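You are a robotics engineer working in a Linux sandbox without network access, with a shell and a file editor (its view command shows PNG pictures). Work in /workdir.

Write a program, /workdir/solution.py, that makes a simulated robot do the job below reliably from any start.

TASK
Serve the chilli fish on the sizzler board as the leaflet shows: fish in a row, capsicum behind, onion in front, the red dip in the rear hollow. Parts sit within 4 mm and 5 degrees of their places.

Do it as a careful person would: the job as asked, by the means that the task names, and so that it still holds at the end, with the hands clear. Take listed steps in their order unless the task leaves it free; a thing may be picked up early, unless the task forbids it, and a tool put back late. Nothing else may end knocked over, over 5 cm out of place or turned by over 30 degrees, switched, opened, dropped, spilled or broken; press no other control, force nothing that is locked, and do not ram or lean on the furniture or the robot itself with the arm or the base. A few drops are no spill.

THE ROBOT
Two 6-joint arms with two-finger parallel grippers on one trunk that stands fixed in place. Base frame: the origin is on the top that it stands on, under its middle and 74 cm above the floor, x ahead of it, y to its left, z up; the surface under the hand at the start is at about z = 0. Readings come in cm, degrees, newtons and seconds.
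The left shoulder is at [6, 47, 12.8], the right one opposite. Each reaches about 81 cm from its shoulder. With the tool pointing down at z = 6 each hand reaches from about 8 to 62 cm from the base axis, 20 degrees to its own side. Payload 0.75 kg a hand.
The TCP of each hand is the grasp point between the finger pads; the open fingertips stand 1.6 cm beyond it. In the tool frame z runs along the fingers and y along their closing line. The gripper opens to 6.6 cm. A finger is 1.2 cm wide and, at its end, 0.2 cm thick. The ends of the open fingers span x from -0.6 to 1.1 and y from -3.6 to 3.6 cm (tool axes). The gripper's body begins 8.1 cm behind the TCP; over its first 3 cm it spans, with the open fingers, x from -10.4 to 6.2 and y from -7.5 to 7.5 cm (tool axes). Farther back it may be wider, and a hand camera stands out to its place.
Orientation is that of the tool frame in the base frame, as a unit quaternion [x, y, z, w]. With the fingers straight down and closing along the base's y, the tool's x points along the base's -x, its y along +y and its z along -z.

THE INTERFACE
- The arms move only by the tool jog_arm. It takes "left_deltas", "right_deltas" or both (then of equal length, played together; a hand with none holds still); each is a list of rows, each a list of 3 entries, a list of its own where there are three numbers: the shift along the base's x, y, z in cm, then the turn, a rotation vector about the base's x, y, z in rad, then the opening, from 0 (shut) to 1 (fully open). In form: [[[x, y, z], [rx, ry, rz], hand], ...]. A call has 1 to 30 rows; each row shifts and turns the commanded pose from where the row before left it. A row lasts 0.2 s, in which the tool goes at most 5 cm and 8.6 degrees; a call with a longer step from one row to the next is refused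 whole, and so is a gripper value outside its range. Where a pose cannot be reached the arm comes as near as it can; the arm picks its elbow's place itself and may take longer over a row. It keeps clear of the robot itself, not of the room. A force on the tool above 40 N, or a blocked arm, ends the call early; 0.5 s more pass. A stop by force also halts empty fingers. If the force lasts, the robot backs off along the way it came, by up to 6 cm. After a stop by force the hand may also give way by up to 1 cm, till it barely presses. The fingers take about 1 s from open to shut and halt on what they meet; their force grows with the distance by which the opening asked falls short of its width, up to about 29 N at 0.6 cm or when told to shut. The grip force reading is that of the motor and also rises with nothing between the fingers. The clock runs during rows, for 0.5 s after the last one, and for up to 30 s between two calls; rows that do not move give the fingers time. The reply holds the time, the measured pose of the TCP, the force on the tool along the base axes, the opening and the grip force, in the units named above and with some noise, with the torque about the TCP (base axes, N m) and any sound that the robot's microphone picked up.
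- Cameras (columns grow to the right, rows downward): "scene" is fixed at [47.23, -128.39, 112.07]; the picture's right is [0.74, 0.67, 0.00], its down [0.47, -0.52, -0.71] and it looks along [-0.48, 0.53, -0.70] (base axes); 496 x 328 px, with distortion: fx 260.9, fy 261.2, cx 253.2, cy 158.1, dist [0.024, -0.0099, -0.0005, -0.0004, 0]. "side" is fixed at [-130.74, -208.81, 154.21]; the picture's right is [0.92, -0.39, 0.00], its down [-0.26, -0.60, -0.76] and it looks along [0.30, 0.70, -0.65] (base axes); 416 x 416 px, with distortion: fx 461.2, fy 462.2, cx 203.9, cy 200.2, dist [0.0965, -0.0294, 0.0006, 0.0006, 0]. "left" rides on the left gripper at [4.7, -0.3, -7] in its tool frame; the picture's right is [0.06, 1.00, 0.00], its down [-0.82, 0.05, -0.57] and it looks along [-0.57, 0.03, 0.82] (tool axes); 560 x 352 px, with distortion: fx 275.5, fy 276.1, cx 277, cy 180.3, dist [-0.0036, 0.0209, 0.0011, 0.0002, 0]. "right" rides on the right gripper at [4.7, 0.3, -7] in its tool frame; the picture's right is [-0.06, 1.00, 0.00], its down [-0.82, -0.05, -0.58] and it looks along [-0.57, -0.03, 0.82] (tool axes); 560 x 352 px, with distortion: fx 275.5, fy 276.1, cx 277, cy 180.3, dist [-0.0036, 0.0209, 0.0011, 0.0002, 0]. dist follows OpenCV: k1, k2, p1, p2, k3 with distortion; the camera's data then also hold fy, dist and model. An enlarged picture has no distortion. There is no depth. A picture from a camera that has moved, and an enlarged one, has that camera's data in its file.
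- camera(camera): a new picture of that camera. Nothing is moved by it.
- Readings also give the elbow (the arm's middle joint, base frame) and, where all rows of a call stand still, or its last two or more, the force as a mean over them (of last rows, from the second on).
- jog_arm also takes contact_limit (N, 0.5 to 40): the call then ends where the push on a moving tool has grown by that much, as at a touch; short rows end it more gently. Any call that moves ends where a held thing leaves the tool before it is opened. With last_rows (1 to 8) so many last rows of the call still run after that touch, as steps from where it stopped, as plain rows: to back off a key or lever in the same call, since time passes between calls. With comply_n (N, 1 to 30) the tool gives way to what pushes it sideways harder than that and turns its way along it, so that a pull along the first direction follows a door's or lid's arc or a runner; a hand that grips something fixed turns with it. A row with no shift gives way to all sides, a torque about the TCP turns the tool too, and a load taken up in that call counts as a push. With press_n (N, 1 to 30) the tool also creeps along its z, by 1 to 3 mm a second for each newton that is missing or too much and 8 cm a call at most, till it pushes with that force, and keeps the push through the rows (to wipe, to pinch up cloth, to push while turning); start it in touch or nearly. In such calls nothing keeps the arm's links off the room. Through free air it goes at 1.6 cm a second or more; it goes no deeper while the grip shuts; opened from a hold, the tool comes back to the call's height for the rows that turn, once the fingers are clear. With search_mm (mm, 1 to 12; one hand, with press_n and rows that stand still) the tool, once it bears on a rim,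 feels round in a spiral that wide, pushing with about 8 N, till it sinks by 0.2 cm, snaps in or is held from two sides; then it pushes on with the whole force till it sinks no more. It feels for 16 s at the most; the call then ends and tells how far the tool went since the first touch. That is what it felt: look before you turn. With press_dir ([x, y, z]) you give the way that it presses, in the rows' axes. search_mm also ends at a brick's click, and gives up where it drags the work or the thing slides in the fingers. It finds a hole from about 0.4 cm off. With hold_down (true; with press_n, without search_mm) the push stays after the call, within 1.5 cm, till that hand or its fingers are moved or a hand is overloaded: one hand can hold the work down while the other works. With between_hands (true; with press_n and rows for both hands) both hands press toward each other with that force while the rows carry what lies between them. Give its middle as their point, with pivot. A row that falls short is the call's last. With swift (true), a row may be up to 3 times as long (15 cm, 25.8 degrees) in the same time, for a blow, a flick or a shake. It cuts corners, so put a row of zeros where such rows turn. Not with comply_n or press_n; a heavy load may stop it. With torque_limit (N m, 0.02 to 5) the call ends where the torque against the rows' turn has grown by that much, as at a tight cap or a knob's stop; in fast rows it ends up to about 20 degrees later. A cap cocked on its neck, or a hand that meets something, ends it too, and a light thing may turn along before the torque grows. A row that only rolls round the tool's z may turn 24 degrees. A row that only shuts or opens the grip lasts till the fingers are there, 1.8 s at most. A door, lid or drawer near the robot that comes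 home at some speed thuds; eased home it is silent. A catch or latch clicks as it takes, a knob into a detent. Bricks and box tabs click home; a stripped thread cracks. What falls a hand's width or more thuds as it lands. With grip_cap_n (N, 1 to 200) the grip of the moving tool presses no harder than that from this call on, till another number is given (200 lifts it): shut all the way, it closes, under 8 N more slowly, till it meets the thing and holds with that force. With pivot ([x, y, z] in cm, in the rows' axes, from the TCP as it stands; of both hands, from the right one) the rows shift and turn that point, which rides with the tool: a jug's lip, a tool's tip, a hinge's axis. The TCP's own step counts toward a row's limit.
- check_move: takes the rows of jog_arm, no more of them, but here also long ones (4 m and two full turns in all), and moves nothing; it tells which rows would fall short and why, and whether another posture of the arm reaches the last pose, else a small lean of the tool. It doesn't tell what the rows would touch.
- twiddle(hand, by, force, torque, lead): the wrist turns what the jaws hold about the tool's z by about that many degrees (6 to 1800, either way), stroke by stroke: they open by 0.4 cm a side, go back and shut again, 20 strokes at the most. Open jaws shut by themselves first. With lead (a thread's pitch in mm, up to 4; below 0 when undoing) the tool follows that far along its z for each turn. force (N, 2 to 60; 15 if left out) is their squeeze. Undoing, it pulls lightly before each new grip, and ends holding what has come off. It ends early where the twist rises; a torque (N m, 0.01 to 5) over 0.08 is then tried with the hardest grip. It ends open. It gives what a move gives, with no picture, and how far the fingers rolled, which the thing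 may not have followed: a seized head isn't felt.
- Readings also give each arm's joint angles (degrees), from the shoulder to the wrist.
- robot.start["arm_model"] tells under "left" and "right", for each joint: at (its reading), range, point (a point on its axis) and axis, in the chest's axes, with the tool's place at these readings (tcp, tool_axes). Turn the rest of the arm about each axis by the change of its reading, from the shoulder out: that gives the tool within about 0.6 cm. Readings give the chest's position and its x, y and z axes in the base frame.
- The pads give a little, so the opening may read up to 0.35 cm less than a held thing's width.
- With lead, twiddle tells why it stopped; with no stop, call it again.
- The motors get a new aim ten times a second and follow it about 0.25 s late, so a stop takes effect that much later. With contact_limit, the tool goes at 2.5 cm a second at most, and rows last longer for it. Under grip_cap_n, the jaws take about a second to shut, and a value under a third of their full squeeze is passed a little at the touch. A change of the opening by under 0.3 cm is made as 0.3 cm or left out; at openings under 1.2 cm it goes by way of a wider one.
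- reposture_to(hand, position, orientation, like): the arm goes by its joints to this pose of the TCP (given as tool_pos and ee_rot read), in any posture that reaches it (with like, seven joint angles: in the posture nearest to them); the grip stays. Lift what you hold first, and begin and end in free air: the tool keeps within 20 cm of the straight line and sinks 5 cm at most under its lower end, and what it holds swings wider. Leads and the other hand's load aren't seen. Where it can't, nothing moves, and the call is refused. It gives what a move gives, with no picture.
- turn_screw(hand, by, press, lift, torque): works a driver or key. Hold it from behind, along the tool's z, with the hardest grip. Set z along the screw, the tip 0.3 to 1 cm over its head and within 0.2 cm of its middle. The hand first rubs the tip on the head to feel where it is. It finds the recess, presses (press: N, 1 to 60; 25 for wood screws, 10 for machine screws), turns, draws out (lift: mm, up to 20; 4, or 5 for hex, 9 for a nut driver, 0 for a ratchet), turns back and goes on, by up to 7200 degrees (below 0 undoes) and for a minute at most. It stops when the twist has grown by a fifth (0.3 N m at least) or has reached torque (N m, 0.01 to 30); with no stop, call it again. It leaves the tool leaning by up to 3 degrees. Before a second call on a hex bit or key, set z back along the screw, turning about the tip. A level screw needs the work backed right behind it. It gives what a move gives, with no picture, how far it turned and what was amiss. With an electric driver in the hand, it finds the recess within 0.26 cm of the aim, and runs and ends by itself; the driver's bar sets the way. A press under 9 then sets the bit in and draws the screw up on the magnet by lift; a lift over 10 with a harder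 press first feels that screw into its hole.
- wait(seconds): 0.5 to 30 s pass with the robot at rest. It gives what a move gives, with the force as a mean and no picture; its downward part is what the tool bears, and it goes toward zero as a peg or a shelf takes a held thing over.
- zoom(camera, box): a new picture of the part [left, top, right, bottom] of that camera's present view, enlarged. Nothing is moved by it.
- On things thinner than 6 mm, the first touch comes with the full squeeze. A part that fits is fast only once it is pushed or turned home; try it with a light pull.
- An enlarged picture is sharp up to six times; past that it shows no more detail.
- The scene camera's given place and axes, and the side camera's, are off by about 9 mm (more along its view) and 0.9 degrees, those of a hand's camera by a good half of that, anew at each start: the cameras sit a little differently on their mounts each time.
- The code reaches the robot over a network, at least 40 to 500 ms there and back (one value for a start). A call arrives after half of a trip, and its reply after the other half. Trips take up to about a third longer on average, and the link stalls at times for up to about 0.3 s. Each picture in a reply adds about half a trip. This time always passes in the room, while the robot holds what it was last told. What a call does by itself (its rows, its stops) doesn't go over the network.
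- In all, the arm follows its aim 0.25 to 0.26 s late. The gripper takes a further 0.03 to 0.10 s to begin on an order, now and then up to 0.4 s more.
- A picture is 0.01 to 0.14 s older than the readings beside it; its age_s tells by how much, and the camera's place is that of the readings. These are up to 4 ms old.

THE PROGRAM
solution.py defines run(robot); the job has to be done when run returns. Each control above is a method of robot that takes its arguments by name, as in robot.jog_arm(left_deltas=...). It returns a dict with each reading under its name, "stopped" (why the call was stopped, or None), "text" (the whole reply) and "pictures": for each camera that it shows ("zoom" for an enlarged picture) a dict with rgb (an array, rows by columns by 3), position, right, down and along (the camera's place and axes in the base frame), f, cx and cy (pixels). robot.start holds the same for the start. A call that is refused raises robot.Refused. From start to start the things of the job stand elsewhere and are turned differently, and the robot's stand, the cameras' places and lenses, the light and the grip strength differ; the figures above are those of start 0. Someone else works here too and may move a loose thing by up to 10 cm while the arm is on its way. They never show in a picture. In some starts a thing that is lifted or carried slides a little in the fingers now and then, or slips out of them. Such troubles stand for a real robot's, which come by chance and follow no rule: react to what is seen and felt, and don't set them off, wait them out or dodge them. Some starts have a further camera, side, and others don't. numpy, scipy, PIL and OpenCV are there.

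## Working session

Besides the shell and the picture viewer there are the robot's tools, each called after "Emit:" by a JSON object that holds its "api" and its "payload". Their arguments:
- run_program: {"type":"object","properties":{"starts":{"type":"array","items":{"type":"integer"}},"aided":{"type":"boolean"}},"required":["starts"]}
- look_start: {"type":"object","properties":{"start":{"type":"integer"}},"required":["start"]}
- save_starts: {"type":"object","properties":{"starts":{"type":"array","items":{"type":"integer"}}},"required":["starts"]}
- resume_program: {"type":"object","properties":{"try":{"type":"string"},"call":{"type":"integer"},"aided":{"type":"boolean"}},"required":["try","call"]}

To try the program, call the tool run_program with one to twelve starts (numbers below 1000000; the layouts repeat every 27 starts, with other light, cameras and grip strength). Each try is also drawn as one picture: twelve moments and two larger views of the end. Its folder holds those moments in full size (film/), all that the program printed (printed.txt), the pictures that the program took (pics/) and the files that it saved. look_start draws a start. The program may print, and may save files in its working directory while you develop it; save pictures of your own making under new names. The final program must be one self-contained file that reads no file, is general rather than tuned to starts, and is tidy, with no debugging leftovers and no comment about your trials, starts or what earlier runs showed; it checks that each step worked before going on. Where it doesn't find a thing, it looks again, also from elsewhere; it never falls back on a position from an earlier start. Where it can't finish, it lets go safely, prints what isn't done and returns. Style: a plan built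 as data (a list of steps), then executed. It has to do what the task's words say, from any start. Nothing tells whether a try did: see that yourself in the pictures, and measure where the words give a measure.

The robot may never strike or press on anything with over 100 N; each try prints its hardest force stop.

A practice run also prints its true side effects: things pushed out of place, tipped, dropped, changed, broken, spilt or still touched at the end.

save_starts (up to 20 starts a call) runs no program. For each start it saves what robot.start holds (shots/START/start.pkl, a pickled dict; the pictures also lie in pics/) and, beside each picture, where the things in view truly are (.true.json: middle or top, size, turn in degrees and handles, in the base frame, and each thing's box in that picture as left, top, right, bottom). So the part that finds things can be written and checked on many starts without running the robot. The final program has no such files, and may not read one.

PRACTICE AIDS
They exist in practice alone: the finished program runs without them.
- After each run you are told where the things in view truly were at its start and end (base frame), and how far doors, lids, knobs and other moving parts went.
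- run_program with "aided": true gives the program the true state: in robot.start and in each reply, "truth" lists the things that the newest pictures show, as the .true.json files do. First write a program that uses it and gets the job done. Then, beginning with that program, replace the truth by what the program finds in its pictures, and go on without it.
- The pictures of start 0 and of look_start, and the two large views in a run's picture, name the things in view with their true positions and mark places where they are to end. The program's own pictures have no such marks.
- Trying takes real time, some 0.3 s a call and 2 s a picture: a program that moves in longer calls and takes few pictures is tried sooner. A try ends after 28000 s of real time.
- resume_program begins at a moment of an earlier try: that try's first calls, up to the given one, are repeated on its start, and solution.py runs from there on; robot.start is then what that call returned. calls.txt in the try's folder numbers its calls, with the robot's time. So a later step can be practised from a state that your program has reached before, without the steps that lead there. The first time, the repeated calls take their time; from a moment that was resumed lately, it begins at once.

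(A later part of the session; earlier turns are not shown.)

```bash
cd /workdir; cat src/70_work.py src/80_plan.py
```

```text
# ------------------------------------------------------------------ the work

# Places for the hands, as x, y to the hand's own side, yaw toward that side, and lean.
PARK = (26, 40, 0, 0)
SURVEYS = [[(43, 14, 0, 0), (28, 6, 0, -18), (25, 26, 0, -18), (37, 34, 0, -18), (43, 54, 0, -18), (28, 54, 0, -18)],
           [(32, 58, 0, -12), (34, 46, 70, -6), (34, 42, -70, -6), (32, 24, -90, -6), (30, 8, -90, -6), (30, 6, 0, -6)]]
# Where the hands look at the board from, as x, y to the hand's own side and z, to calibrate the joints.
BOARD_LOOKS = [(-4, 36, 14), (2, 28, 24), (10, 24, 16), (0, 10, 14), (-14, 6, 13), (-12, 18, 25), (-18, 24, 13)]
# A step is given up after so many moves; each trouble counts as three.
PATIENCE = 30


def slide_of(tool):
    """The way up that runs along the fingers' faces."""
    return unit(UP - tool[2, 1] * tool[:3, 1])


class Load:
    """A thing in hand. Its hold is its pose in the tool frame, and its origin where it was taken from."""

    def __init__(self, arm, thing, grip, shape):
        self.arm, self.thing, self.grip, self.shape, self.origin = arm, thing, grip, shape, thing.frame
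        self.hold = self.first_hold = inverse(arm.pose) @ thing.frame

    def cloud(self):
        return place(self.hold, self.thing.kind.cloud)

    def guesses(self, tool):
        """Poses that the thing may have now: as it was taken, as last seen, slid down, or swung about the pinch."""
        pinch, frame = self.grip.pinch, tool @ self.hold
        sag = unit(np.cross(place(frame, self.thing.kind.cloud.mean(0)) - place(frame, pinch), -UP))
        swung = [shifted(frame @ pose(pinch), np.r_[0, 0, 0, sag * np.radians(angle)]) @ pose(-pinch)
                 for angle in (7, 14, -7, 21, -14, 28, -21, 35)]
        guesses = [tool @ self.first_hold, frame, moved(frame, -0.6 * slide_of(tool)), *swung]
        return guesses[1:] if self.thing.kind.bears else guesses

    def measure(self, view):
        """Takes up how the thing lies between the fingers."""
        kind = self.thing.kind
        if self.arm.gap < max(self.grip.width - 1.2, 0.15):
            raise Trouble("the %s has left the fingers" % kind.name)
        sigma = ((0.1, 0.1, 0.1, 0.08, 0.08, 0.03) if kind.bears else
                 (0.2, 0.2, 0.2, 0.04, 0.04, 0.04 if kind.turns == 1 else 0.001))
        found = best((fit(self.shape, [view], guess, sigma, 0.7, (), self.grip.pinch)
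                      for guess in self.guesses(view.tool)), 0.75)
        note("   feel", "%.2f %d %.2f" % found[1:], offset(view.tool @ self.first_hold @ pose(self.grip.pinch), found.frame @ pose(self.grip.pinch)) * [1, 1, 1, 57, 57, 57], "tilt %.1f gap %.2f" % (tilt_of(found.frame), self.arm.gap), truly(view, self.thing, found.frame))  #DBG
        if found.share > 0.4:
            self.hold = inverse(view.tool) @ found.frame
        elif len(self.shape.outline(view, found.frame)[0]) > 14:
            raise Trouble("the %s does not lie in the fingers as it should" % kind.name)
        self.thing.frame = view.tool @ self.hold

    def held(self):
        return self.arm.gap > 0.2 and "left the tool" not in (self.arm.reply["stopped"] or "")

    def setting(self, frame):
        """The tool pose that sets the thing down at a pose, and how much higher it first touches."""
        kind, held = self.thing.kind, self.grip.tool @ self.hold
        level = levelled(held, self.grip.pinch)
        if kind.turns > 1:
            return frame @ pose(-level[:3, 3]) @ self.grip.tool, 0.0
        tool = frame @ inverse(level) @ self.grip.tool
        return tool, place(frame, kind.cloud)[:, 2].min() - place(tool, self.cloud())[:, 2].min()


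class Waiter:
    """Serves things with both arms, one arm at a time."""

    def __init__(self, robot, plan):
        self.arms = [Arm(robot, side) for side in ("left", "right")]
        self.plan, self.scene, self.load = plan, None, None
        self.served = {}                        # the steps that are done, each with its thing
        self.passed = set()                     # the steps that have been done at some time
        self.spent = collections.Counter()      # the moves and troubles of each step
        self.aim = np.eye(4)                    # the tool pose last tried
        self.mishaps = []                       # the tool poses at which something went wrong
        self.troubles = {}                      # what last went wrong in each step

    # Looking round.

    def stand(self, arm, x, y, yaw, lean):
        arm.drift = np.eye(4)
        goal = tool_pose((x, arm.sign * y, 23), arm.sign * yaw, lean)
        if self.scene is None:
            arm.glide(goal, 3.0)
        else:
            self.travel(arm, goal)

    def park(self, arm):
        if apart(arm.pose, flat(PARK[0], arm.sign * PARK[1])) > 3:
            self.stand(arm, *PARK)

    def sweep(self, places):
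        views = []
        for arm in self.arms:
            self.take_over(arm)
            for spot in places:
                self.stand(arm, *spot)
                arm.open()
                views.append(arm.look())
        return views

    def calibrate(self):
        """Finds how the cameras sit and how far the joints' readings are off. Gives the views taken."""
        for arm in self.arms:
            arm.bias = np.zeros(6)
        views = self.sweep(SURVEYS[0])
        for arm in self.arms:
            share = calibrate_mount(arm, [view for view in views if view.arm is arm])
            note("mount", arm.side, "%.2f" % share)  #DBG
            if share < 0.6:
                raise Trouble("the %s camera does not show the fingers as it should" % arm.side)
        for view in views:
            view.update()
        board, score = Overhead(views, "is wood", 2.0).find(36.6, 22, range(-180, 0, 3), 1)[0]
        if score < 0.3:
            raise Trouble("the board is not to be seen")
        for arm in self.arms[::-1]:
            self.take_over(arm)
            for x, y, z in BOARD_LOOKS:
                spot, target = place(flat(*board[:3, 3]), [(x, arm.sign * y, z), (0, arm.sign * 4, 2)])
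                toward = target - spot
                lean = np.clip(np.degrees(np.arctan2(np.hypot(*toward[:2]) + 4, 7 - toward[2])) - 28, -12, 15)
                goal = arm.drawn_in(tool_pose(spot, np.degrees(np.arctan2(toward[1], toward[0])), lean))
                if arm.strain(moved(goal, -0.5 * UP)) <= 1 or arm.strain(goal) <= 1:
                    arm.glide(goal, 3.0)
                    views.append(arm.look())
        board, shares = calibrate_joints(views, board)
        note("board", board[:2, 3], yaw_of(board), np.array(shares), *(np.degrees(arm.bias) for arm in self.arms))  #DBG
        if np.percentile(shares, 35) < 0.55:
            raise Trouble("the views of the board do not agree")
        return views

    def survey(self):
        """Takes in the whole scene anew; looks again from elsewhere if something is missing."""
        views = self.sweep(SURVEYS[0]) if self.scene else self.calibrate()
        before, self.scene = self.scene, Scene(views, self.scene)
        if self.scene.missing():
            self.scene = Scene(views + self.sweep(SURVEYS[1]), before, tumbled=True)
        note("SURVEY, missing", self.scene.missing())  #DBG
        self.served = {step: thing for step in self.served if self.scene.all(step.on)
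                       for thing in self.scene.all(step.what) if self.error(step, thing.frame) < 2}

    def align(self, view, bearer, spot):
        """Aligns a view with a bearer round a spot; a served dish helps with the board. Gives the doubt."""
        for dish in self.scene.all("dish"):
            if bearer.kind.name == "board" and dish in self.served.values():
                self.scene.align(view, dish, spot)
        return self.scene.align(view, bearer, spot)

    def anchor(self, view, thing, seen, height):
        """Corrects the arm's drift so that a thing is seen where it is known to be, and measures those round it."""
        spot = place(thing.frame, thing.kind.middle)
        view.arm.drift = moved(view.arm.drift, (spot - place(seen, thing.kind.middle)) * [1, 1, height])
        view.update()
        for other in self.scene.things:
            if other not in (thing, *self.served.values()) and not other.kind.bears and other.outside(spot) < 6:
                near = self.scene.sight(other, view, 0.4)
                if near.share > 0.6:
                    other.frame = self.scene.standing(other.kind, near.frame)

    def measure(self, view, thing):
        """Finds where a thing stands. The doubt of the fit that it gives includes that about the thing's bearer."""
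        bearer = self.scene.bearer_of(thing)
        doubt = self.align(view, bearer, place(thing.frame, thing.kind.middle))
        found = self.scene.sight(thing, view, search=True)
        note("   measure", thing.kind.name, "%.2f %d %.2f" % found[1:], found.frame[:3, 3], "%.1f" % yaw_of(found.frame), truly(view, thing, found.frame))  #DBG
        on_tray = bearer.kind.name == "tray"
        if found.share > 0.55:
            thing.frame = self.scene.standing(thing.kind, found.frame)
            self.anchor(view, thing, found.frame, on_tray or np.isinf(doubt))
        return found._replace(doubt=0.0 if on_tray else min(max(found.doubt, doubt), 1.0))

    def home(self, arm, thing):
        """Finds where the hand is against a thing that it is about to take. Gives the view."""
        kind, view, bearer = thing.kind, arm.look(), self.scene.bearer_of(thing)
        spot = place(thing.frame, kind.middle)
        aligned = bearer.kind.name != "tray" and self.align(view, bearer, spot) < np.inf
        found = self.scene.sight(thing, view, search=True)
        note("   home", kind.name, "%.2f %d %.2f" % found[1:], found.frame[:3, 3], "%.1f" % yaw_of(found.frame), truly(view, thing, found.frame))  #DBG
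        if found.share > 0.45:
            if abs(wrap(yaw_of(found.frame) - yaw_of(thing.frame))) > 3:
                thing.frame = flat(*spot, yaw_of(found.frame)) @ pose(-kind.middle)
            self.anchor(view, thing, found.frame, not aligned)
        elif found.count >= 22:
            raise Trouble("the %s is not where it was" % kind.name)
        return view

    def viewpoint(self, thing, tried):
        """An arm and a tool pose for a steep view of a thing, unlike those tried."""
        length, width, _ = np.ptp(thing.kind.cloud, axis=0)
        spot = place(thing.frame, thing.kind.cloud.mean(0) * [1, 1, 0] + UP)
        back, choices = (12 + 0.6 * length) * np.array([-0.3, 0, 0.95]), []
        for arm in self.arms:
            for yaw in range(0, 360, 15):
                for lean in (-16, -8, 0, 10, 20, 30):
                    tool = tool_pose(spot, yaw, lean) @ pose(-arm.mount[:3, 3] - back)
                    way = np.linalg.norm(offset(arm.pose, tool) * [1, 1, 1, 10, 10, 10])
                    endwise = (length - width) / 4 * abs(np.cos(np.radians(yaw - yaw_of(thing.frame))))
                    cost = 2 * arm.strain(tool) + abs(lean + 14) / 15 + way / 25 + endwise
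                    choices.append((cost + shunned(tool, self.mishaps + tried, 4), arm, tool))
        cost, arm, tool = min(choices, key=lambda choice: choice[0])
        if np.isinf(cost):
            raise Trouble("the %s is out of reach" % thing.kind.name)
        return arm, tool

    def inspect(self, thing, marginal):
        """Brings a hand's camera over a thing and measures it. Gives the last view.

        While that leaves doubt, or marginal holds for the pose found, it looks from elsewhere too.
        """
        tried, frames, weights = [], [], []
        for _ in range(3):
            arm, self.aim = self.viewpoint(thing, tried)
            tried.append(self.aim)
            view = self.look_from(arm, self.aim)
            found = self.measure(view, thing)
            thing.upright = thing.upright or found.share > (0.78 if thing.kind.turns == 1 else 0.86)
            if not thing.upright:
                self.scene.examine(thing, [view] + [self.look_from(arm, self.aim @ pose((0, y, 0))) for y in (3.8, -3.8)])
                if not thing.upright:
                    return view
            elif found.share > 0.55:
                frames.append(thing.frame)
                weights.append(min(found.share / 0.7, 1) ** 8 / (found.doubt ** 2 + 0.05 ** 2))
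                steps = [offset(thing.frame, frame) for frame in frames]
                thing.frame = shifted(thing.frame, np.average(steps, 0, weights))
                if sum(weights) > 95 and found.share > 0.66 and not marginal(thing.frame):
                    break
        if not frames:
            raise Trouble("the %s is not where it was" % thing.kind.name)
        return view

    # Moving.

    def take_over(self, arm):
        for other in self.arms:
            if other is not arm:
                self.park(other)

    def travel(self, arm, goal, step=2.5):
        """Takes the hand and what it holds to a pose, or as near above it as keeps them clear of everything."""
        points, margin = hand_cloud(arm.gap, arm.gap), 1.5
        if self.load:
            points, margin = np.vstack([points, self.load.cloud()]), 1.0
        relief = self.scene.relief(self.load and self.load.thing)
        tools = arm.way(goal, step)
        lifts = []
        for tool in tools:
            spots = place(arm.drawn_in(moved(tool, 3 * UP)), points) - 3 * UP
            lifts.append(max((relief.top(spots, 1.2) + margin - spots[:, 2]).max(), 0))
        lifts = ndimage.maximum_filter1d(lifts, 3)
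        if lifts[0] > 0.3:
            arm.glide(moved(tools[0], lifts[0] * UP), 1.5)
        if apart(arm.pose, goal) > 9:
            arm.drift = np.eye(4)
        tools = [arm.drawn_in(moved(tool, lift * UP)) for tool, lift in zip(tools, lifts)]
        arm.follow(tools[1:])
        if arm.miss(tools[-1]) > 0.8:
            arm.go(tools[-1], within=0.8)

    def look_from(self, arm, tool):
        self.take_over(arm)
        self.travel(arm, tool)
        arm.open()
        return arm.look()

    def pick(self, arm, thing, grip):
        kind = thing.kind
        self.aim = thing.frame @ grip.tool
        self.take_over(arm)
        self.travel(arm, self.aim @ pose((0, 0, -6)))
        self.home(arm, thing)
        relief = self.scene.relief(thing)
        room = room_for(kind, thing.frame, grip, relief)
        if room is None:
            raise Trouble("there is no room for the fingers at the %s" % kind.name)
        arm.set_gap(opening(grip, room))
        hand = place(thing.frame @ grip.tool, hand_cloud(opening(grip, room), grip.width))
        low = np.clip((relief.top(hand) + 0.1 - hand[:, 2]).max(), 0, kind.brush)
        high = max(kind.cloud[:, 2].max() + 0.5 - place(grip.tool, TIP)[2], 1.5)
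        slide = slide_of(self.aim)
        for height, step in ((high, 1.5), (low + 0.35, 0.6)):
            arm.go(moved(thing.frame @ grip.tool, height * slide), step, 0.12, 2)
            view = self.home(arm, thing)
        shape = kind.shape if kind.bears else Trace(kind.shape, view, thing.frame, self.scene.in_front(thing))
        self.aim = moved(thing.frame @ grip.tool, low * slide)
        arm.go(self.aim, 0.3, 0.15)
        note("  at", room, offset(arm.pose, self.aim), arm.force)  #DBG
        if arm.pose[2, 3] - self.aim[2, 3] > 0.3:
            raise Trouble("the fingers do not get down beside the %s" % kind.name)
        arm.set_gap(0, grip_cap_n=kind.force)
        note("  shut", arm.gap, grip.width, arm.reply[arm.side + "_finger_force"])  #DBG
        if not max(grip.width - 0.75, 0.2) < arm.gap < grip.width + 0.35:
            raise Trouble("the fingers did not close on the %s as they should" % kind.name)
        self.load = Load(arm, thing, grip, shape)
        lever = np.linalg.norm(kind.cloud - grip.pinch, axis=1).max()
        arm.go(arm.drawn_in(moved(arm.pose, (0.8 + 0.3 * lever) * UP)), 0.8)
        self.load.measure(arm.look())

    def aim_load(self, station):
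        """Looks at the thing in hand and at where it is to go. Gives its setting."""
        load, frame, view = self.load, station.frame, self.load.arm.look()
        load.measure(view)
        if apart(load.origin, frame) > 1.5 or abs(wrap(yaw_of(load.origin) - yaw_of(frame))) > 20:
            self.align(view, station.bearer, place(frame, load.grip.pinch * [1, 1, 0]))
        note("  put", offset(load.arm.pose, load.setting(frame)[0]) * [1, 1, 1, 57, 57, 57], "%.2f" % load.setting(frame)[1])  #DBG
        return load.setting(frame)

    def put(self, station):
        arm, thing, grip, frame = self.load.arm, self.load.thing, self.load.grip, station.frame
        kind, self.aim = thing.kind, frame @ grip.tool
        self.travel(arm, self.load.setting(frame)[0])
        tool, touch = self.aim_load(station)
        arm.go(arm.drawn_in(moved(tool, max(arm.pose[2, 3] - tool[2, 3], touch + 1) * UP)), 1.0, 0.15, 2)
        tool, touch = self.aim_load(station)
        arm.go(moved(tool, (touch + 0.9) * UP), 0.8, 0.1, 2)
        tool, touch = self.aim_load(station)
        arm.go(moved(tool, (touch + (0.4 if station.bearer.kind.name == "dish" else 0.7)) * UP), 0.3, 0.07, 3)
        for rub in kind.rubs:
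            arm.follow(arm.way(moved(tool, frame[:3, :2] @ rub + kind.drop * UP), 0.25)[1:], 3)
            note("  rub", offset(arm.pose, tool) * [1, 1, 1, 57, 57, 57], arm.force)  #DBG
        arm.go(moved(tool, kind.drop * UP), 0.3, 0.15, 1)
        note("  set", offset(arm.pose, tool) * [1, 1, 1, 57, 57, 57], arm.force)  #DBG
        room = room_for(kind, frame, grip, self.scene.relief(thing)) or ROOMS[-1]
        arm.set_gap(max(opening(grip, room), arm.gap + 0.6))
        self.release(frame)
        arm.glide(moved(arm.pose, 2.8 * slide_of(arm.pose)), 0.6)

    def release(self, frame):
        """Takes note that the thing in hand has been let go at a pose."""
        thing, self.load = self.load.thing, None
        if isinstance(thing.kind, Tumbled):
            spot, thing.kind = place(frame, thing.kind.middle), KINDS[thing.kind.name]
            frame = self.scene.standing(thing.kind, flat(*spot, yaw_of(frame)))
        thing.frame = frame
        if thing.kind.name == "lime":
            thing.upright = False

    def let_go(self):
        """After trouble: sets down what is still held where it came from, and lifts the hands clear."""
        if self.load:
            load, arm = self.load, self.load.arm
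            with contextlib.suppress(Trouble):
                if load.held():
                    tool, touch = load.setting(load.origin)
                    self.travel(arm, tool)
                    arm.go(moved(tool, (touch / 2 + 0.2) * UP), 0.5, 0.3, 1)
            self.release(load.origin)
            arm.set_gap(max(arm.gap + 0.6, load.grip.width + 0.5))
        for arm in self.arms:
            if arm.pose[2, 3] < 15:
                arm.set_gap(max(arm.grip * FULL_GAP, arm.gap + 0.6 * (arm.grip == 0)))
                arm.glide(moved(arm.pose, 5 * slide_of(arm.pose)), 1.0)

    # Serving.

    def goal(self, step):
        """A step's place. Those on the dish lie between where it is and where it should be."""
        bearer = self.scene.one(step.on)
        frame = bearer.frame
        if step.on == "dish":
            frame = shifted(frame, offset(frame, self.scene.one("board").frame @ flat(*DISH_SEAT)) / 2)
        return Station(bearer, frame @ flat(*step.seat), 0.0)

    def error(self, step, frame):
        """How far a pose is off a step's place, as a multiple of what the step allows."""
        goal = self.goal(step).frame
        twist = abs(wrap(yaw_of(frame) - yaw_of(goal))) if KINDS[step.what].turns == 1 else 0
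        return max(apart(frame, goal) / step.shift, twist / step.twist)

    def choose(self, step):
        """The thing for a step: the one at its place, or else one that has strayed, or the easiest to bring."""
        goal, things = self.goal(step), self.scene.all(step.what)
        loose = [thing for thing in things if thing not in self.served.values()]
        places = [self.goal(other).frame for other in self.plan if other.what == step.what and other is not step]
        spare = [thing for thing in loose if all(apart(thing.frame, frame) > 1.5 for frame in places)]
        if not spare:
            raise Trouble("no %s is to be seen" % step.what)
        near = min(spare, key=lambda thing: apart(thing.frame, goal.frame))
        if len(spare) == 1 or self.scene.bearer_of(near).kind.name == "dish":
            return near
        return min(spare, key=lambda thing: first_leg(self.scene, self.arms, thing, goal, self.mishaps).cost
                   + apart(thing.frame, goal.frame) / 50)

    def check_neighbours(self, view, thing):
        """Takes back the steps whose things, next to one just set down, look as if they had been pushed."""
        for step, other in list(self.served.items()):
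            if other is not thing and not other.kind.bears and other.outside(thing.frame[:3, 3]) < 5:
                near = self.scene.sight(other, view)
                if near.count > 25 and (near.share < 0.5 or self.error(step, near.frame) > 1.7):
                    note("UNSERVE", step.what, near.share, self.error(step, near.frame))  #DBG
                    del self.served[step]

    def serve(self, step):
        """Brings a thing to its place and checks it there. The more often it has been moved, the more is let pass."""
        thing = self.choose(step)
        for moves in itertools.count():
            limit = 1.45 if step in self.passed and not moves else np.clip(0.7 + 0.15 * moves, 1, 1.45)
            view = self.inspect(thing, lambda frame: min(limit, 1.15) < self.error(step, frame) < limit + 0.7)
            note("CHECK", step.what, moves, "%.2f %.1f" % (apart(thing.frame, self.goal(step).frame), wrap(yaw_of(thing.frame) - yaw_of(self.goal(step).frame))), "t=%d" % max(arm.reply["t"] for arm in self.arms), verdict(step))  #DBG
            if thing.upright and self.error(step, thing.frame) < limit:
                self.served[step] = thing
                self.passed.add(step)
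                self.spent[step] = min(self.spent[step], PATIENCE - 6)
                if moves:
                    self.check_neighbours(view, thing)
                return
            self.spent[step] += 1
            leg = first_leg(self.scene, self.arms, thing, self.goal(step), self.mishaps)
            if np.isinf(leg.cost) or self.spent[step] > PATIENCE:
                raise Trouble("the %s cannot be brought to its place" % step.what)
            note("LEG", leg.arm.side, leg.grip.pinch, leg.grip.width, "tip %.2f lean %d" % (place(leg.grip.tool, TIP)[2], np.degrees(np.arcsin(leg.grip.tool[2, 0]))), "cost %.1f" % leg.cost, leg.start[:2, 3], "->", leg.end.frame[:3, 3], "%d" % yaw_of(leg.end.frame), "tilt %d" % tilt_of(leg.end.frame))  #DBG
            thing.frame = leg.start
            self.pick(leg.arm, thing, leg.grip)
            self.put(leg.end)
            if thing.kind.bears and apart(leg.start, leg.end.frame) > 1.5:
                self.survey()
                thing = self.choose(step)

    def next_step(self):
        """The first step that is neither done nor given up; none if the first of all has been given up."""
        steps = [step for step in self.plan if step not in self.served and self.spent[step] < PATIENCE]
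        return steps[0] if steps and self.spent[self.plan[0]] < PATIENCE else None

    def go_through(self):
        """Does or checks each step of the plan in its order. After trouble it looks round and goes on from there."""
        self.served, unsure = {}, self.scene is None
        while step := self.next_step():
            try:
                if unsure:
                    self.let_go()
                    self.survey()
                else:
                    self.serve(step)
                unsure = False
            except Trouble as trouble:
                note("TROUBLE", step.what, trouble)  #DBG
                self.spent[step] += 3
                self.mishaps.append(self.aim)
                self.troubles[step], unsure = trouble, True

    def work(self):
        """Goes through the plan till a whole round finds everything in its place."""
        spent = None
        while spent != self.spent:
            spent = self.spent.copy()
            note("ROUND")  #DBG
            self.go_through()

    def leave(self):
        self.let_go()
        for arm in self.arms:
            self.park(arm)


# ------------------------------------------------------------------ the plan

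# What goes on what, its seat there (x, y, z, yaw), and how many cm and degrees it may be off.
Step = collections.namedtuple("Step", "what on seat shift twist")

PLAN = [
    Step("dish", "board", DISH_SEAT, 0.22, 1.6),
    *(Step("fish", "dish", (4.1 * slot, 0, 0.5, 90), 0.22, 2.8) for slot in range(-2, 3)),
    *(Step("capsicum", "dish", (x, 4.1, 0.5, 0), 0.22, 2.8) for x in (-4.5, 4.5)),
    *(Step("onion", "dish", (x, -4.1, 0.5, 0), 0.22, 2.8) for x in (-4.5, 4.5)),
    *(Step(dip, "board", HOLLOWS[dip], 0.22, 2.8) for dip in ("soy dip", "chilli dip")),
    Step("spoon", "board", SPOON_SEAT, 0.22, 2.5),
    Step("lime", "board", HOLLOWS["lime"], 0.22, 2.8),
]


def run(robot):
    waiter = Waiter(robot, PLAN)
    for stage in (waiter.work, waiter.leave):
        try:
            stage()
        except (Trouble, robot.Refused) as trouble:
            print("Cannot go on:", trouble)
    for step in PLAN:
        if step not in waiter.served:
            reason = waiter.troubles.get(step, "it was not reached")
            print("Not done: %s on the %s at (%.1f, %.1f): %s" % (step.what, step.on, *step.seat[:2], reason))
```

```bash
cd /workdir; cat src/10_geom.py src/20_arm.py src/30_view.py
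```

```text
import collections
import contextlib
import copy
import itertools

import cv2
import numpy as np
from scipy import ndimage
from scipy.spatial.transform import Rotation


# ------------------------------------------------------------------ geometry
# Poses are 4 x 4 matrices in cm; yaws are in degrees.

UP = np.array([0.0, 0.0, 1.0])
DOWN = np.diag([-1.0, 1.0, -1.0])


def turn(rotvec):
    return cv2.Rodrigues(np.asarray(rotvec, float))[0]


def rotvec_of(matrix):
    return Rotation.from_matrix(matrix[:3, :3]).as_rotvec()


def pose(position=(0, 0, 0), rotation=np.eye(3)):
    result = np.eye(4)
    result[:3, :3], result[:3, 3] = rotation, position
    return result


def flat(x=0.0, y=0.0, z=0.0, yaw=0.0):
    """The pose of something that stands level."""
    return pose((x, y, z), turn(UP * np.radians(yaw)))


def inverse(frame):
    return pose(-frame[:3, :3].T @ frame[:3, 3], frame[:3, :3].T)


def place(frame, points):
    return np.asarray(points, float) @ frame[:3, :3].T + frame[:3, 3]


def moved(frames, shift):
    result = np.array(frames)
    result[..., :3, 3] += shift
    return result


def offset(frame, goal):
    """Shift and rotation vector from one pose to another, along the base axes."""
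    return np.r_[goal[:3, 3] - frame[:3, 3], cv2.Rodrigues(goal[:3, :3] @ frame[:3, :3].T)[0].ravel()]


def apart(first, second):
    """The level distance between two poses."""
    return np.linalg.norm(first[:2, 3] - second[:2, 3])


def shifted(frame, step):
    """A pose moved by a shift and a rotation vector about its origin, both along the base axes."""
    return pose(frame[:3, 3] + step[:3], turn(step[3:]) @ frame[:3, :3])


def yaw_of(frame):
    return np.degrees(np.arctan2(frame[1, 0] - frame[0, 1], frame[0, 0] + frame[1, 1]))


def tilt_of(frame):
    return np.degrees(np.arccos(np.clip(frame[2, 2], -1, 1)))


def levelled(frame, pivot):
    """A pose set level by turning it about one of its points."""
    return flat(*place(frame, pivot), yaw_of(frame)) @ pose(-np.asarray(pivot, float))


def wrap(angle, period=360.0):
    return (angle + period / 2) % period - period / 2


def unit(vectors):
    return vectors / (np.linalg.norm(vectors, axis=-1, keepdims=True) + 1e-12)


def at_height(points, z):
    return np.c_[points, np.zeros(len(points)) + z]


def tool_pose(position, yaw=0.0, lean=0.0):
    """Fingers down, the camera looking toward yaw; lean tips the fingers that way."""
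    return pose(position, turn(UP * np.radians(yaw)) @ turn([0, -np.radians(lean), 0]) @ DOWN)


# ------------------------------------------------------------------ the arms

JOINTS = [0, 1, 3, 4, 5, 6]
FULL_GAP = 6.6
FULL_SPAN = 59.3
STILL = [[0, 0, 0], [0, 0, 0]]


class Trouble(Exception):
    """A step did not work; the message says why."""


def camera_pose(picture):
    axes = np.transpose([picture["right"], picture["down"], picture["along"]])
    return pose(picture["position"], Rotation.from_matrix(axes).as_matrix())


class Arm:
    """One arm. Its pose follows from the readings, the calibrated joint bias and the drift seen on the spot."""

    def __init__(self, robot, side):
        self.robot, self.side = robot, side
        self.sign = 1 if side == "left" else -1
        model = robot.start["arm_model"][side]
        chest = np.array(robot.start["chest position"], float)
        self.rest = np.radians(model["at"])[JOINTS]
        self.range = np.radians(model["range"])[JOINTS]
        self.points = np.array(model["point"])[JOINTS] + chest
        self.axes = unit(np.array(model["axis"], float)[JOINTS])
        self.tool = pose(model["tcp"] + chest, Rotation.from_matrix(np.transpose(model["tool_axes"])).as_matrix())
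        self.shoulder = self.points[1]
        self.upper, self.fore, self.hand = np.linalg.norm(
            np.diff([*self.points[[1, 2, 4]], self.tool[:3, 3]], axis=0), axis=1)
        self.bias = np.zeros(6)
        self.drift = np.eye(4)
        self.slack = np.zeros(6)
        self.grip = 1.0
        self.read(robot.start)
        self.given_mount = inverse(self.pose) @ camera_pose(robot.start["pictures"][side])
        self.mount = self.given_mount

    def forward(self, q):
        """The tool's pose, and a point and the axis of each joint."""
        frame, points, axes = np.eye(4), [], []
        for point, axis, angle in zip(self.points, self.axes, q - self.rest):
            points.append(frame[:3, :3] @ point + frame[:3, 3])
            axes.append(frame[:3, :3] @ axis)
            rotation = turn(axis * angle)
            frame = frame @ pose(point - rotation @ point, rotation)
        return frame @ self.tool, np.array(points), np.array(axes)

    def solve(self, goal, q):
        """Joint angles for a pose, and whether they reach it within the joints' limits."""
        q = np.array(q, float)
        for _ in range(40):
            frame, points, axes = self.forward(q)
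            error = offset(frame, goal) * [1, 1, 1, 20, 20, 20]
            if np.abs(error).max() < 1e-3:
                break
            jacobian = np.vstack([np.cross(axes, frame[:3, 3] - points).T, 20 * axes.T])
            step = np.linalg.solve(jacobian.T @ jacobian + 0.05 * np.eye(6), jacobian.T @ error)
            q += step * min(1, 0.3 / np.abs(step).max())
        return q, np.minimum(q - self.range[:, 0], self.range[:, 1] - q).min() > 0.01 and np.abs(error).max() < 0.03

    def behind(self, tools, distance):
        """The point that lies so far up the hand, seen from the shoulder."""
        return tools[..., :3, 3] - distance * tools[..., :3, 2] - self.shoulder

    def wrist(self, tools):
        """For poses: how far the wrist is from the shoulder, and by how many degrees it is bent and rolled."""
        wrist = self.behind(tools, self.hand)
        span = np.linalg.norm(wrist, axis=-1, keepdims=True)
        bend = np.arccos(np.clip((span ** 2 + self.fore ** 2 - self.upper ** 2) / (2 * span * self.fore), -1, 1))
        slope = np.arcsin(wrist[..., 2:] / span) - bend
        forearm = np.concatenate([unit(wrist[..., :2]) * np.cos(slope), np.sin(slope)], -1)
        x, y, z = np.moveaxis((forearm[..., None] * tools[..., :3, :3]).sum(-2), -1, 0)
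        return span[..., 0], np.degrees(np.arccos(np.clip(z, -1, 1))), np.degrees(np.arctan2(-y, -x))

    def strain(self, tools):
        """How near poses are to the edge of the reach: 0 well inside, 1 at the edge, infinite beyond."""
        span, pitch, roll = self.wrist(tools)
        near = 15.3 + 2.7 * np.minimum(1, 2 * np.abs(np.sin(np.radians(roll))))
        body = np.linalg.norm(self.behind(tools, 9)[..., :2], axis=-1)
        inward = -self.sign * self.bearing(tools, self.hand)
        worst = 1 + np.max([(span - FULL_SPAN) / 5, (pitch - 119) / 14, (20 - pitch) / 15, (np.abs(roll) - 160) / 20,
                            (near - body) / 3, (inward - 75) / 8], axis=0)
        return np.where(worst > 1, np.inf, np.maximum(worst, 0) ** 2)

    def drawn_in(self, tool):
        """A pose moved toward the shoulder or away from it till the arm reaches it."""
        wrist, body = self.behind(tool, self.hand), self.behind(tool, 9)
        outward = max(18 - np.hypot(*body[:2]), 0) - max(np.linalg.norm(wrist) - FULL_SPAN, 0) * 1.1
        return moved(tool, outward * unit(body * [1, 1, 0]))

    def bearing(self, tools, distance=0):
        x, y, _ = np.moveaxis(self.behind(tools, distance), -1, 0)
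        return np.degrees(np.arctan2(y, x))

    def way(self, goal, step):
        """Poses along the straight way to a pose, turning the way round that the wrist can."""
        ends = self.pose, goal
        rough = [self.bearing(tool, self.hand) + self.wrist(tool)[2] for tool in ends]
        yaws = [yaw + wrap(yaw_of(tool @ pose(rotation=DOWN)) - yaw) for tool, yaw in zip(ends, rough)]
        leans = [rotvec_of(inverse(tool_pose(UP, yaw)) @ tool) for tool, yaw in zip(ends, yaws)]
        rolls = [yaw - self.bearing(tool) for tool, yaw in zip(ends, yaws)]
        spots = [tool[:3, 3] for tool in ends]
        angle = abs(yaws[1] - yaws[0]) + np.degrees(np.linalg.norm(leans[1] - leans[0]))
        count = int(np.ceil(max(np.linalg.norm(spots[1] - spots[0]) / step, angle / min(6.0, 3 * step), 1)))
        tools = []
        for share in np.arange(count + 1) / count:
            spot, roll, lean = (a + share * (b - a) for a, b in (spots, rolls, leans))
            tools.append(tool_pose(spot, roll + self.bearing(pose(spot))) @ pose(rotation=turn(lean)))
        return tools

    def read(self, reply):
        side = self.side
        read = pose(reply[side + "_tool_pos"], Rotation.from_quat(reply[side + "_ee_rot"]).as_matrix())
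        self.reading = self.solve(read, np.radians(reply[side + "_joint angles"])[JOINTS])[0]
        self.gap = reply[side + "_finger_gap"]
        self.force = np.array(reply[side + "_contact_force"])
        self.reply = reply

    @property
    def pose(self):
        return self.drift @ self.forward(self.reading + self.bias)[0]

    def send(self, rows, **options):
        reply = self.robot.jog_arm(**{self.side + "_deltas": rows}, **options)
        self.read(reply)
        return reply["stopped"]

    def dead_band(self, q):
        """By how much the command leads each joint in the middle of its dead band, and half that band's width."""
        reach = np.hypot(*(self.forward(q)[1][4] - self.shoulder)[:2])
        return (np.radians([0, -0.1 - 0.025 * reach, -0.45, 0, 0, 0]),
                np.radians([0.09, 0.18 + 0.02 * reach, 0.31, 0.03, 0.06, 0.07]))

    def follow(self, tools, rest=1):
        """Passes through poses, leading each joint by its friction, then stands still for some rows."""
        before, slack, run, rows = self.reading, self.slack, np.zeros(6), []
        sag, band = self.dead_band(before)
        aim = self.forward(before + sag + slack * band)[0]
        for tool in tools:
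            q, reached = self.solve(inverse(self.drift) @ tool, before + self.bias)
            if not reached:
                raise Trouble("a pose is out of the %s arm's reach" % self.side)
            q -= self.bias
            push = np.clip((q - before) / np.radians(0.08), -1, 1)
            slack = slack + np.abs(push) * (np.sign(push) - slack)
            run = np.where(run * push > -1e-9, run, 0) + q - before
            sag, band = self.dead_band(q)
            step = offset(aim, self.forward(q + sag + slack * band)[0])
            pieces = int(max(np.linalg.norm(step[:3]) / 4.8, np.linalg.norm(step[3:]) / 0.145)) + 1
            rows += [[list(step[:3] / pieces), list(step[3:] / pieces), self.grip]] * pieces
            aim, before = shifted(aim, step), q
        rows += [STILL + [self.grip]] * rest
        for first in range(0, len(rows), 30):
            stopped = self.send(rows[first:first + 30])
            if stopped:
                self.slack = np.ones(6) * [0, 1, 1, 0, 0, 0]
                raise Trouble("the %s arm was stopped (%s)" % (self.side, stopped))
        excess = self.reading - before
        run = np.degrees(run + excess)
        self.slack = np.where((run * slack > 0.15) | (np.abs(run) > 1), np.sign(run), np.clip(slack - excess / band, -1, 1))

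    def eased(self, goal):
        """A goal without a last small lift, which the shoulder's friction would spoil."""
        rise = goal[2, 3] - self.pose[2, 3]
        return moved(goal, -rise * UP) if 0 < rise < 0.3 else goal

    def miss(self, goal):
        return np.abs(offset(self.pose, self.eased(goal)) * [1, 1, 1, 6, 6, 6]).max()

    def go(self, goal, step=3.0, within=1.0, tries=3):
        """Moves straight to a pose, by step cm a row, and tries again till it is within so many cm."""
        for _ in range(tries):
            self.follow(self.way(self.eased(goal), step)[1:], 1 if within > 0.3 else 4)
            if self.miss(goal) < within:
                return
        if self.miss(goal) > within + 1.2:
            raise Trouble("the %s hand does not get where it should" % self.side)

    def glide(self, goal, step):
        """Moves straight toward a pose, as far as the arm reaches."""
        self.follow([self.drawn_in(tool) for tool in self.way(goal, step)[1:]])

    def set_gap(self, gap, **options):
        self.grip = float(np.clip(gap / FULL_GAP, 0, 1))
        self.send([STILL + [self.grip]] * 3, **options)

    def open(self):
        if self.grip < 1:
            self.set_gap(FULL_GAP)

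    def look(self):
        return View(self.robot.camera(camera=self.side)["pictures"][self.side], self)


# ------------------------------------------------------------------ pictures

# One shut finger in the tool frame: up its outer edge, the tip's corners, up its inner edge.
FINGER = np.array([[1.595, 1.715, -2.027], [0.916, 0.1, 1.473], [0.916, 0, 1.473],
                   [-0.073, 0, 1.473], [-2.318, 0.626, -4.527]])
KNUCKLE = np.array([[2.3, 0.15, -3.85], [2.3, 9.0, -3.85], [0.5, 9.0, -5.5], [0.5, 0.15, -5.5]])


def finger_points(points, gap, side):
    return (points + [0, gap / 2, 0]) * [1, side, 1]


def ramp(values, low, high):
    return np.clip((values - low) / (high - low), 0, 1)


def sample(image, pixels, outside=None):
    options = {"mode": "nearest"} if outside is None else {"cval": outside}
    return ndimage.map_coordinates(image, [pixels[..., 1], pixels[..., 0]], np.float32, order=1, **options)


class View:
    """A hand camera's picture without distortion, with the camera's place and colour maps."""

    def __init__(self, picture, arm):
        self.arm, self.gap = arm, arm.gap
        self.focal, self.centre = picture["f"], np.array([picture["cx"], picture["cy"]])
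        lens = np.array([[self.focal, 0, self.centre[0]], [0, picture.get("fy", self.focal), self.centre[1]], [0, 0, 1]])
        ideal = lens.copy()
        ideal[1, 1] = self.focal
        self.size = picture["rgb"].shape[1::-1]
        maps = cv2.initUndistortRectifyMap(lens, np.array(picture.get("dist", [0] * 5), float), None, ideal,
                                           self.size, cv2.CV_32FC1)
        rgb = cv2.remap(np.ascontiguousarray(picture["rgb"]), *maps, cv2.INTER_LINEAR, borderMode=cv2.BORDER_REPLICATE)
        self.pixels = rgb
        self.reading = arm.solve(camera_pose(picture) @ inverse(arm.given_mount), arm.reading)[0]
        self.maps = {}
        self.update()

    def update(self):
        """Takes up the arm's present calibration and drift."""
        self.tool = self.arm.drift @ self.arm.forward(self.reading + self.arm.bias)[0]
        self.frame = self.tool @ self.arm.mount
        mask = np.zeros(self.size[::-1], np.uint8)
        for side in (1, -1):
            edge = self.project(place(self.tool, finger_points(FINGER, self.gap, side)))
            outline = [edge[1] + 9 * (edge[0] - edge[1]), *edge[1:4], edge[3] + 9 * (edge[4] - edge[3])]
            cv2.fillPoly(mask, [np.int32(outline)], 1)
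            cv2.fillPoly(mask, [np.int32(self.project(place(self.tool, finger_points(KNUCKLE, self.gap, side))))], 1)
        self.hidden = cv2.dilate(mask, np.ones((7, 7), np.uint8))

    @property
    def eye(self):
        return self.frame[:3, 3]

    def local(self, points):
        return (points - self.eye) @ self.frame[:3, :3]

    def project(self, points):
        local = self.local(points)
        return local[..., :2] / np.maximum(local[..., 2:], 0.5) * self.focal + self.centre

    def ground(self, pixels, z):
        """Where the rays through pixels meet the level z."""
        flat_rays = (np.asarray(pixels, float) - self.centre) / self.focal
        rays = flat_rays @ self.frame[:3, :2].T + self.frame[:3, 2]
        return self.eye + rays * ((z - self.eye[2]) / np.minimum(rays[..., 2:], -0.02))

    def sees(self, points):
        return sample(self.hidden, self.project(points), 1) < 0.5

    def slope(self, points, normals):
        """How fast the pixels of points move along their normals as the points move."""
        local = self.local(points)
        depth = np.maximum(local[:, 2:], 0.5)
        rates = np.c_[normals, -(normals * local[:, :2]).sum(1, keepdims=True) / depth] * self.focal / depth
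        return rates @ self.frame[:3, :3].T

    def normals(self, points, tangents):
        """Unit vectors in the picture across an edge: outward, for an outline that runs anticlockwise."""
        along = unit(self.project(points + 0.01 * tangents) - self.project(points))
        return np.c_[-along[:, 1], along[:, 0]]

    def colour(self, name):
        if name not in self.maps:
            self.maps = {name: np.float32(COLOURS[name](Tones(self)))}
        return self.maps[name]


class Tones:
    """The ratios of a view's colours, which do not change with brightness."""

    def __init__(self, view):
        self.rgb, self.hidden = cv2.GaussianBlur(np.float32(view.pixels), (0, 0), 0.8), view.hidden
        red, green, blue = cv2.split(np.log(self.rgb + 8))
        self.warm = red - blue                                  # follows the colour of the light
        self.pink = red - green + 0.6 * (blue - green)          # hardly depends on it
        self.yellow = green - blue
        self.light = green


def wood_map(tones):
    """Warmer than the table top, which is what the palest part of a picture shows."""
    lit = (tones.hidden < 0.5) & (tones.light > np.log(50)) & (tones.light < np.log(245)) & (np.abs(tones.pink) < 0.2)
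    pale = np.clip(np.percentile(tones.warm[lit], 12), 0.1, 0.5) if lit.sum() > 500 else 0.3
    return 1.5 * ramp(tones.warm, pale, pale + 0.8) * ramp(tones.pink, -0.3, -0.15)


def closed(field, size=9):
    """Fills the streaks that highlights cut into a colour."""
    kernel = cv2.getStructuringElement(cv2.MORPH_ELLIPSE, (size, size))
    return cv2.morphologyEx(field, cv2.MORPH_CLOSE, kernel)


def hue_map(tones, weights, low):
    """A weighted sum of red, green and blue, as a share of the most that is near."""
    field = tones.rgb @ np.float32(weights)
    most = cv2.blur(cv2.dilate(field, np.ones((31, 31), np.uint8)), (31, 31))
    return closed(ramp(field / np.maximum(most, 15), low, 0.85))


def deep_map(field):
    """Much lower than what lies round it."""
    return ramp(closed(field, 61) - field, 0.4, 0.8)


def steel_map(tones):
    """Darker than the table top, and less warm than wood."""
    return -1.2 * ramp(tones.warm, 0.45, 1.05) - np.log(tones.rgb[..., 0] + 8)


def grey_map(tones):
    """Less red than wood, whether it shines or not."""
    return -3 * np.clip(tones.pink, -0.05, 0.3) - 1.2 * ramp(tones.warm, 0.3, 1.05) - 0.25 * np.log(tones.rgb[..., 0] + 8)


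def tray_map(tones):
    """Less warm than what lies round it."""
    warm = np.clip(tones.warm, -0.1, 0.6)
    return ramp(cv2.GaussianBlur(warm, (0, 0), 12) - cv2.GaussianBlur(warm, (0, 0), 1.5), -0.025, 0.025)


def onion_map(tones):
    """More purple than the picture at large, as both the skin and the pale flesh are."""
    lit = ramp(tones.rgb[..., 0], 45, 65) * (tones.hidden < 0.5)
    purple = cv2.GaussianBlur(0.6 * tones.pink - 0.44 * tones.yellow, (0, 0), 1.0)
    ground = np.clip(np.percentile(purple[lit > 0.5], 75), -0.08, 0.05) if (lit > 0.5).sum() > 500 else 0.0
    flesh = ramp(purple - ground, 0.02, 0.12) * lit * ramp(-tones.yellow, -0.3, -0.2)
    return closed(np.maximum(flesh, ramp(tones.pink, 0.35, 0.5) * ramp(-tones.yellow, -0.05, 0.05)), 5)


def band(values, low, high, soft=0.05):
    return ramp(values, low - soft, low + soft) * ramp(-values, -high - soft, -high + soft)


COLOURS = {
    # Maps that fall off sharply at a thing's edge.
    "wood": wood_map,
    "pale": lambda tones: ramp(-cv2.GaussianBlur(tones.warm, (0, 0), 1), -0.65, 0) * 5,
    "dark": lambda tones: ramp(-tones.rgb.max(2), -140, 0) * 1.5,
    "red": lambda tones: hue_map(tones, (1, -1.6, 0.6), -0.1),
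    "purple": lambda tones: hue_map(tones, (0.6, -1.4, 0.8), 0.1),
    "green": lambda tones: hue_map(tones, (-1, 1, 0), 0.1),
    "bright red": lambda tones: ramp(tones.pink, 0.5, 0.95),
    "flesh": lambda tones: closed(tones.yellow, 7) * 2,
    "pith": lambda tones: np.log(tones.rgb[..., 2] + 8) * 1.5,
    "leaf": lambda tones: ramp(tones.rgb[..., 1], 0, 200) * 1.5 * ramp(-tones.pink, -0.15, 0.0),
    "steel": steel_map,
    "grey": grey_map,
    "light": lambda tones: tones.light,
    # Maps that tell the kinds of things apart.
    "is wood": lambda tones: ramp(wood_map(tones), 0, 0.85),
    "is tray": tray_map,
    "is leaf": lambda tones: band(tones.pink, -0.7, -0.08, 0.03),
    "is fish": lambda tones: closed(ramp(tones.pink, 0.25, 0.35) * ramp(tones.yellow, 0.0, 0.1), 5),
    "is capsicum": lambda tones: closed(ramp(-tones.pink, 0.23, 0.42), 5),
    "is onion": onion_map,
    "is chilli": lambda tones: ramp(tones.pink, 0.7, 0.85) * ramp(tones.yellow, 0.0, 0.1),
    "is soy": lambda tones: deep_map(tones.light) * band(tones.pink, 0.1, 0.45),
    "is lime": lambda tones: closed(band(tones.pink, -1.0, -0.12, 0.03), 5),
    "is handle": lambda tones: deep_map(-steel_map(tones)) * band(tones.pink, -0.15, 0.15),
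    "is cloth": lambda tones: ramp(tones.yellow, 0.6, 0.8) * band(tones.pink, -0.7, 0.2),
}


def find_edges(view, field, points, normals, reach, blocked=None):
    """Seeks where a map falls off along the normals. Gives which points are in view, which were found, and where."""
    pixels = view.project(points)
    steps = np.arange(-reach - 1, reach + 1.01, 0.5)
    lines = pixels[:, None] + steps[:, None] * normals[:, None]
    covered = sample(view.hidden if blocked is None else blocked, lines, 1) > 0.05
    fall = -np.gradient(sample(field, lines), axis=1) * 2
    fall[ndimage.maximum_filter1d(covered, 3, axis=1)] = 0
    best = (fall * (1 - 0.5 * np.abs(steps) / (reach + 1))).argmax(1)
    rows = np.arange(len(best))
    peak = fall[rows, best]
    weights = np.clip(fall - 0.5 * peak[:, None], 0, None) * (np.abs(steps - steps[best, None]) < 3)
    shift = (weights * steps).sum(1) / (weights.sum(1) + 1e-9)
    near_cover = ndimage.maximum_filter1d(covered, 7, axis=1)
    visible = ~near_cover[:, len(steps) // 2]
    found = (peak > 0.06) & ~near_cover[rows, best] & (best > 0) & (best < len(steps) - 1)
    return visible, found, pixels + shift[:, None] * normals


def robust_step(jacobian, errors, scale, prior_errors, prior_sigma):
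    """One Gauss-Newton step that discounts pixel errors beyond scale and keeps near a prior."""
    weights = 1 / (1 + (errors / scale) ** 2) / max(scale, 1.5) ** 2
    stiffness = 1 / np.asarray(prior_sigma, float) ** 2
    normal = jacobian.T @ (jacobian * weights[:, None]) + np.diag(stiffness)
    return -np.linalg.solve(normal, jacobian.T @ (weights * errors) + stiffness * prior_errors)
```

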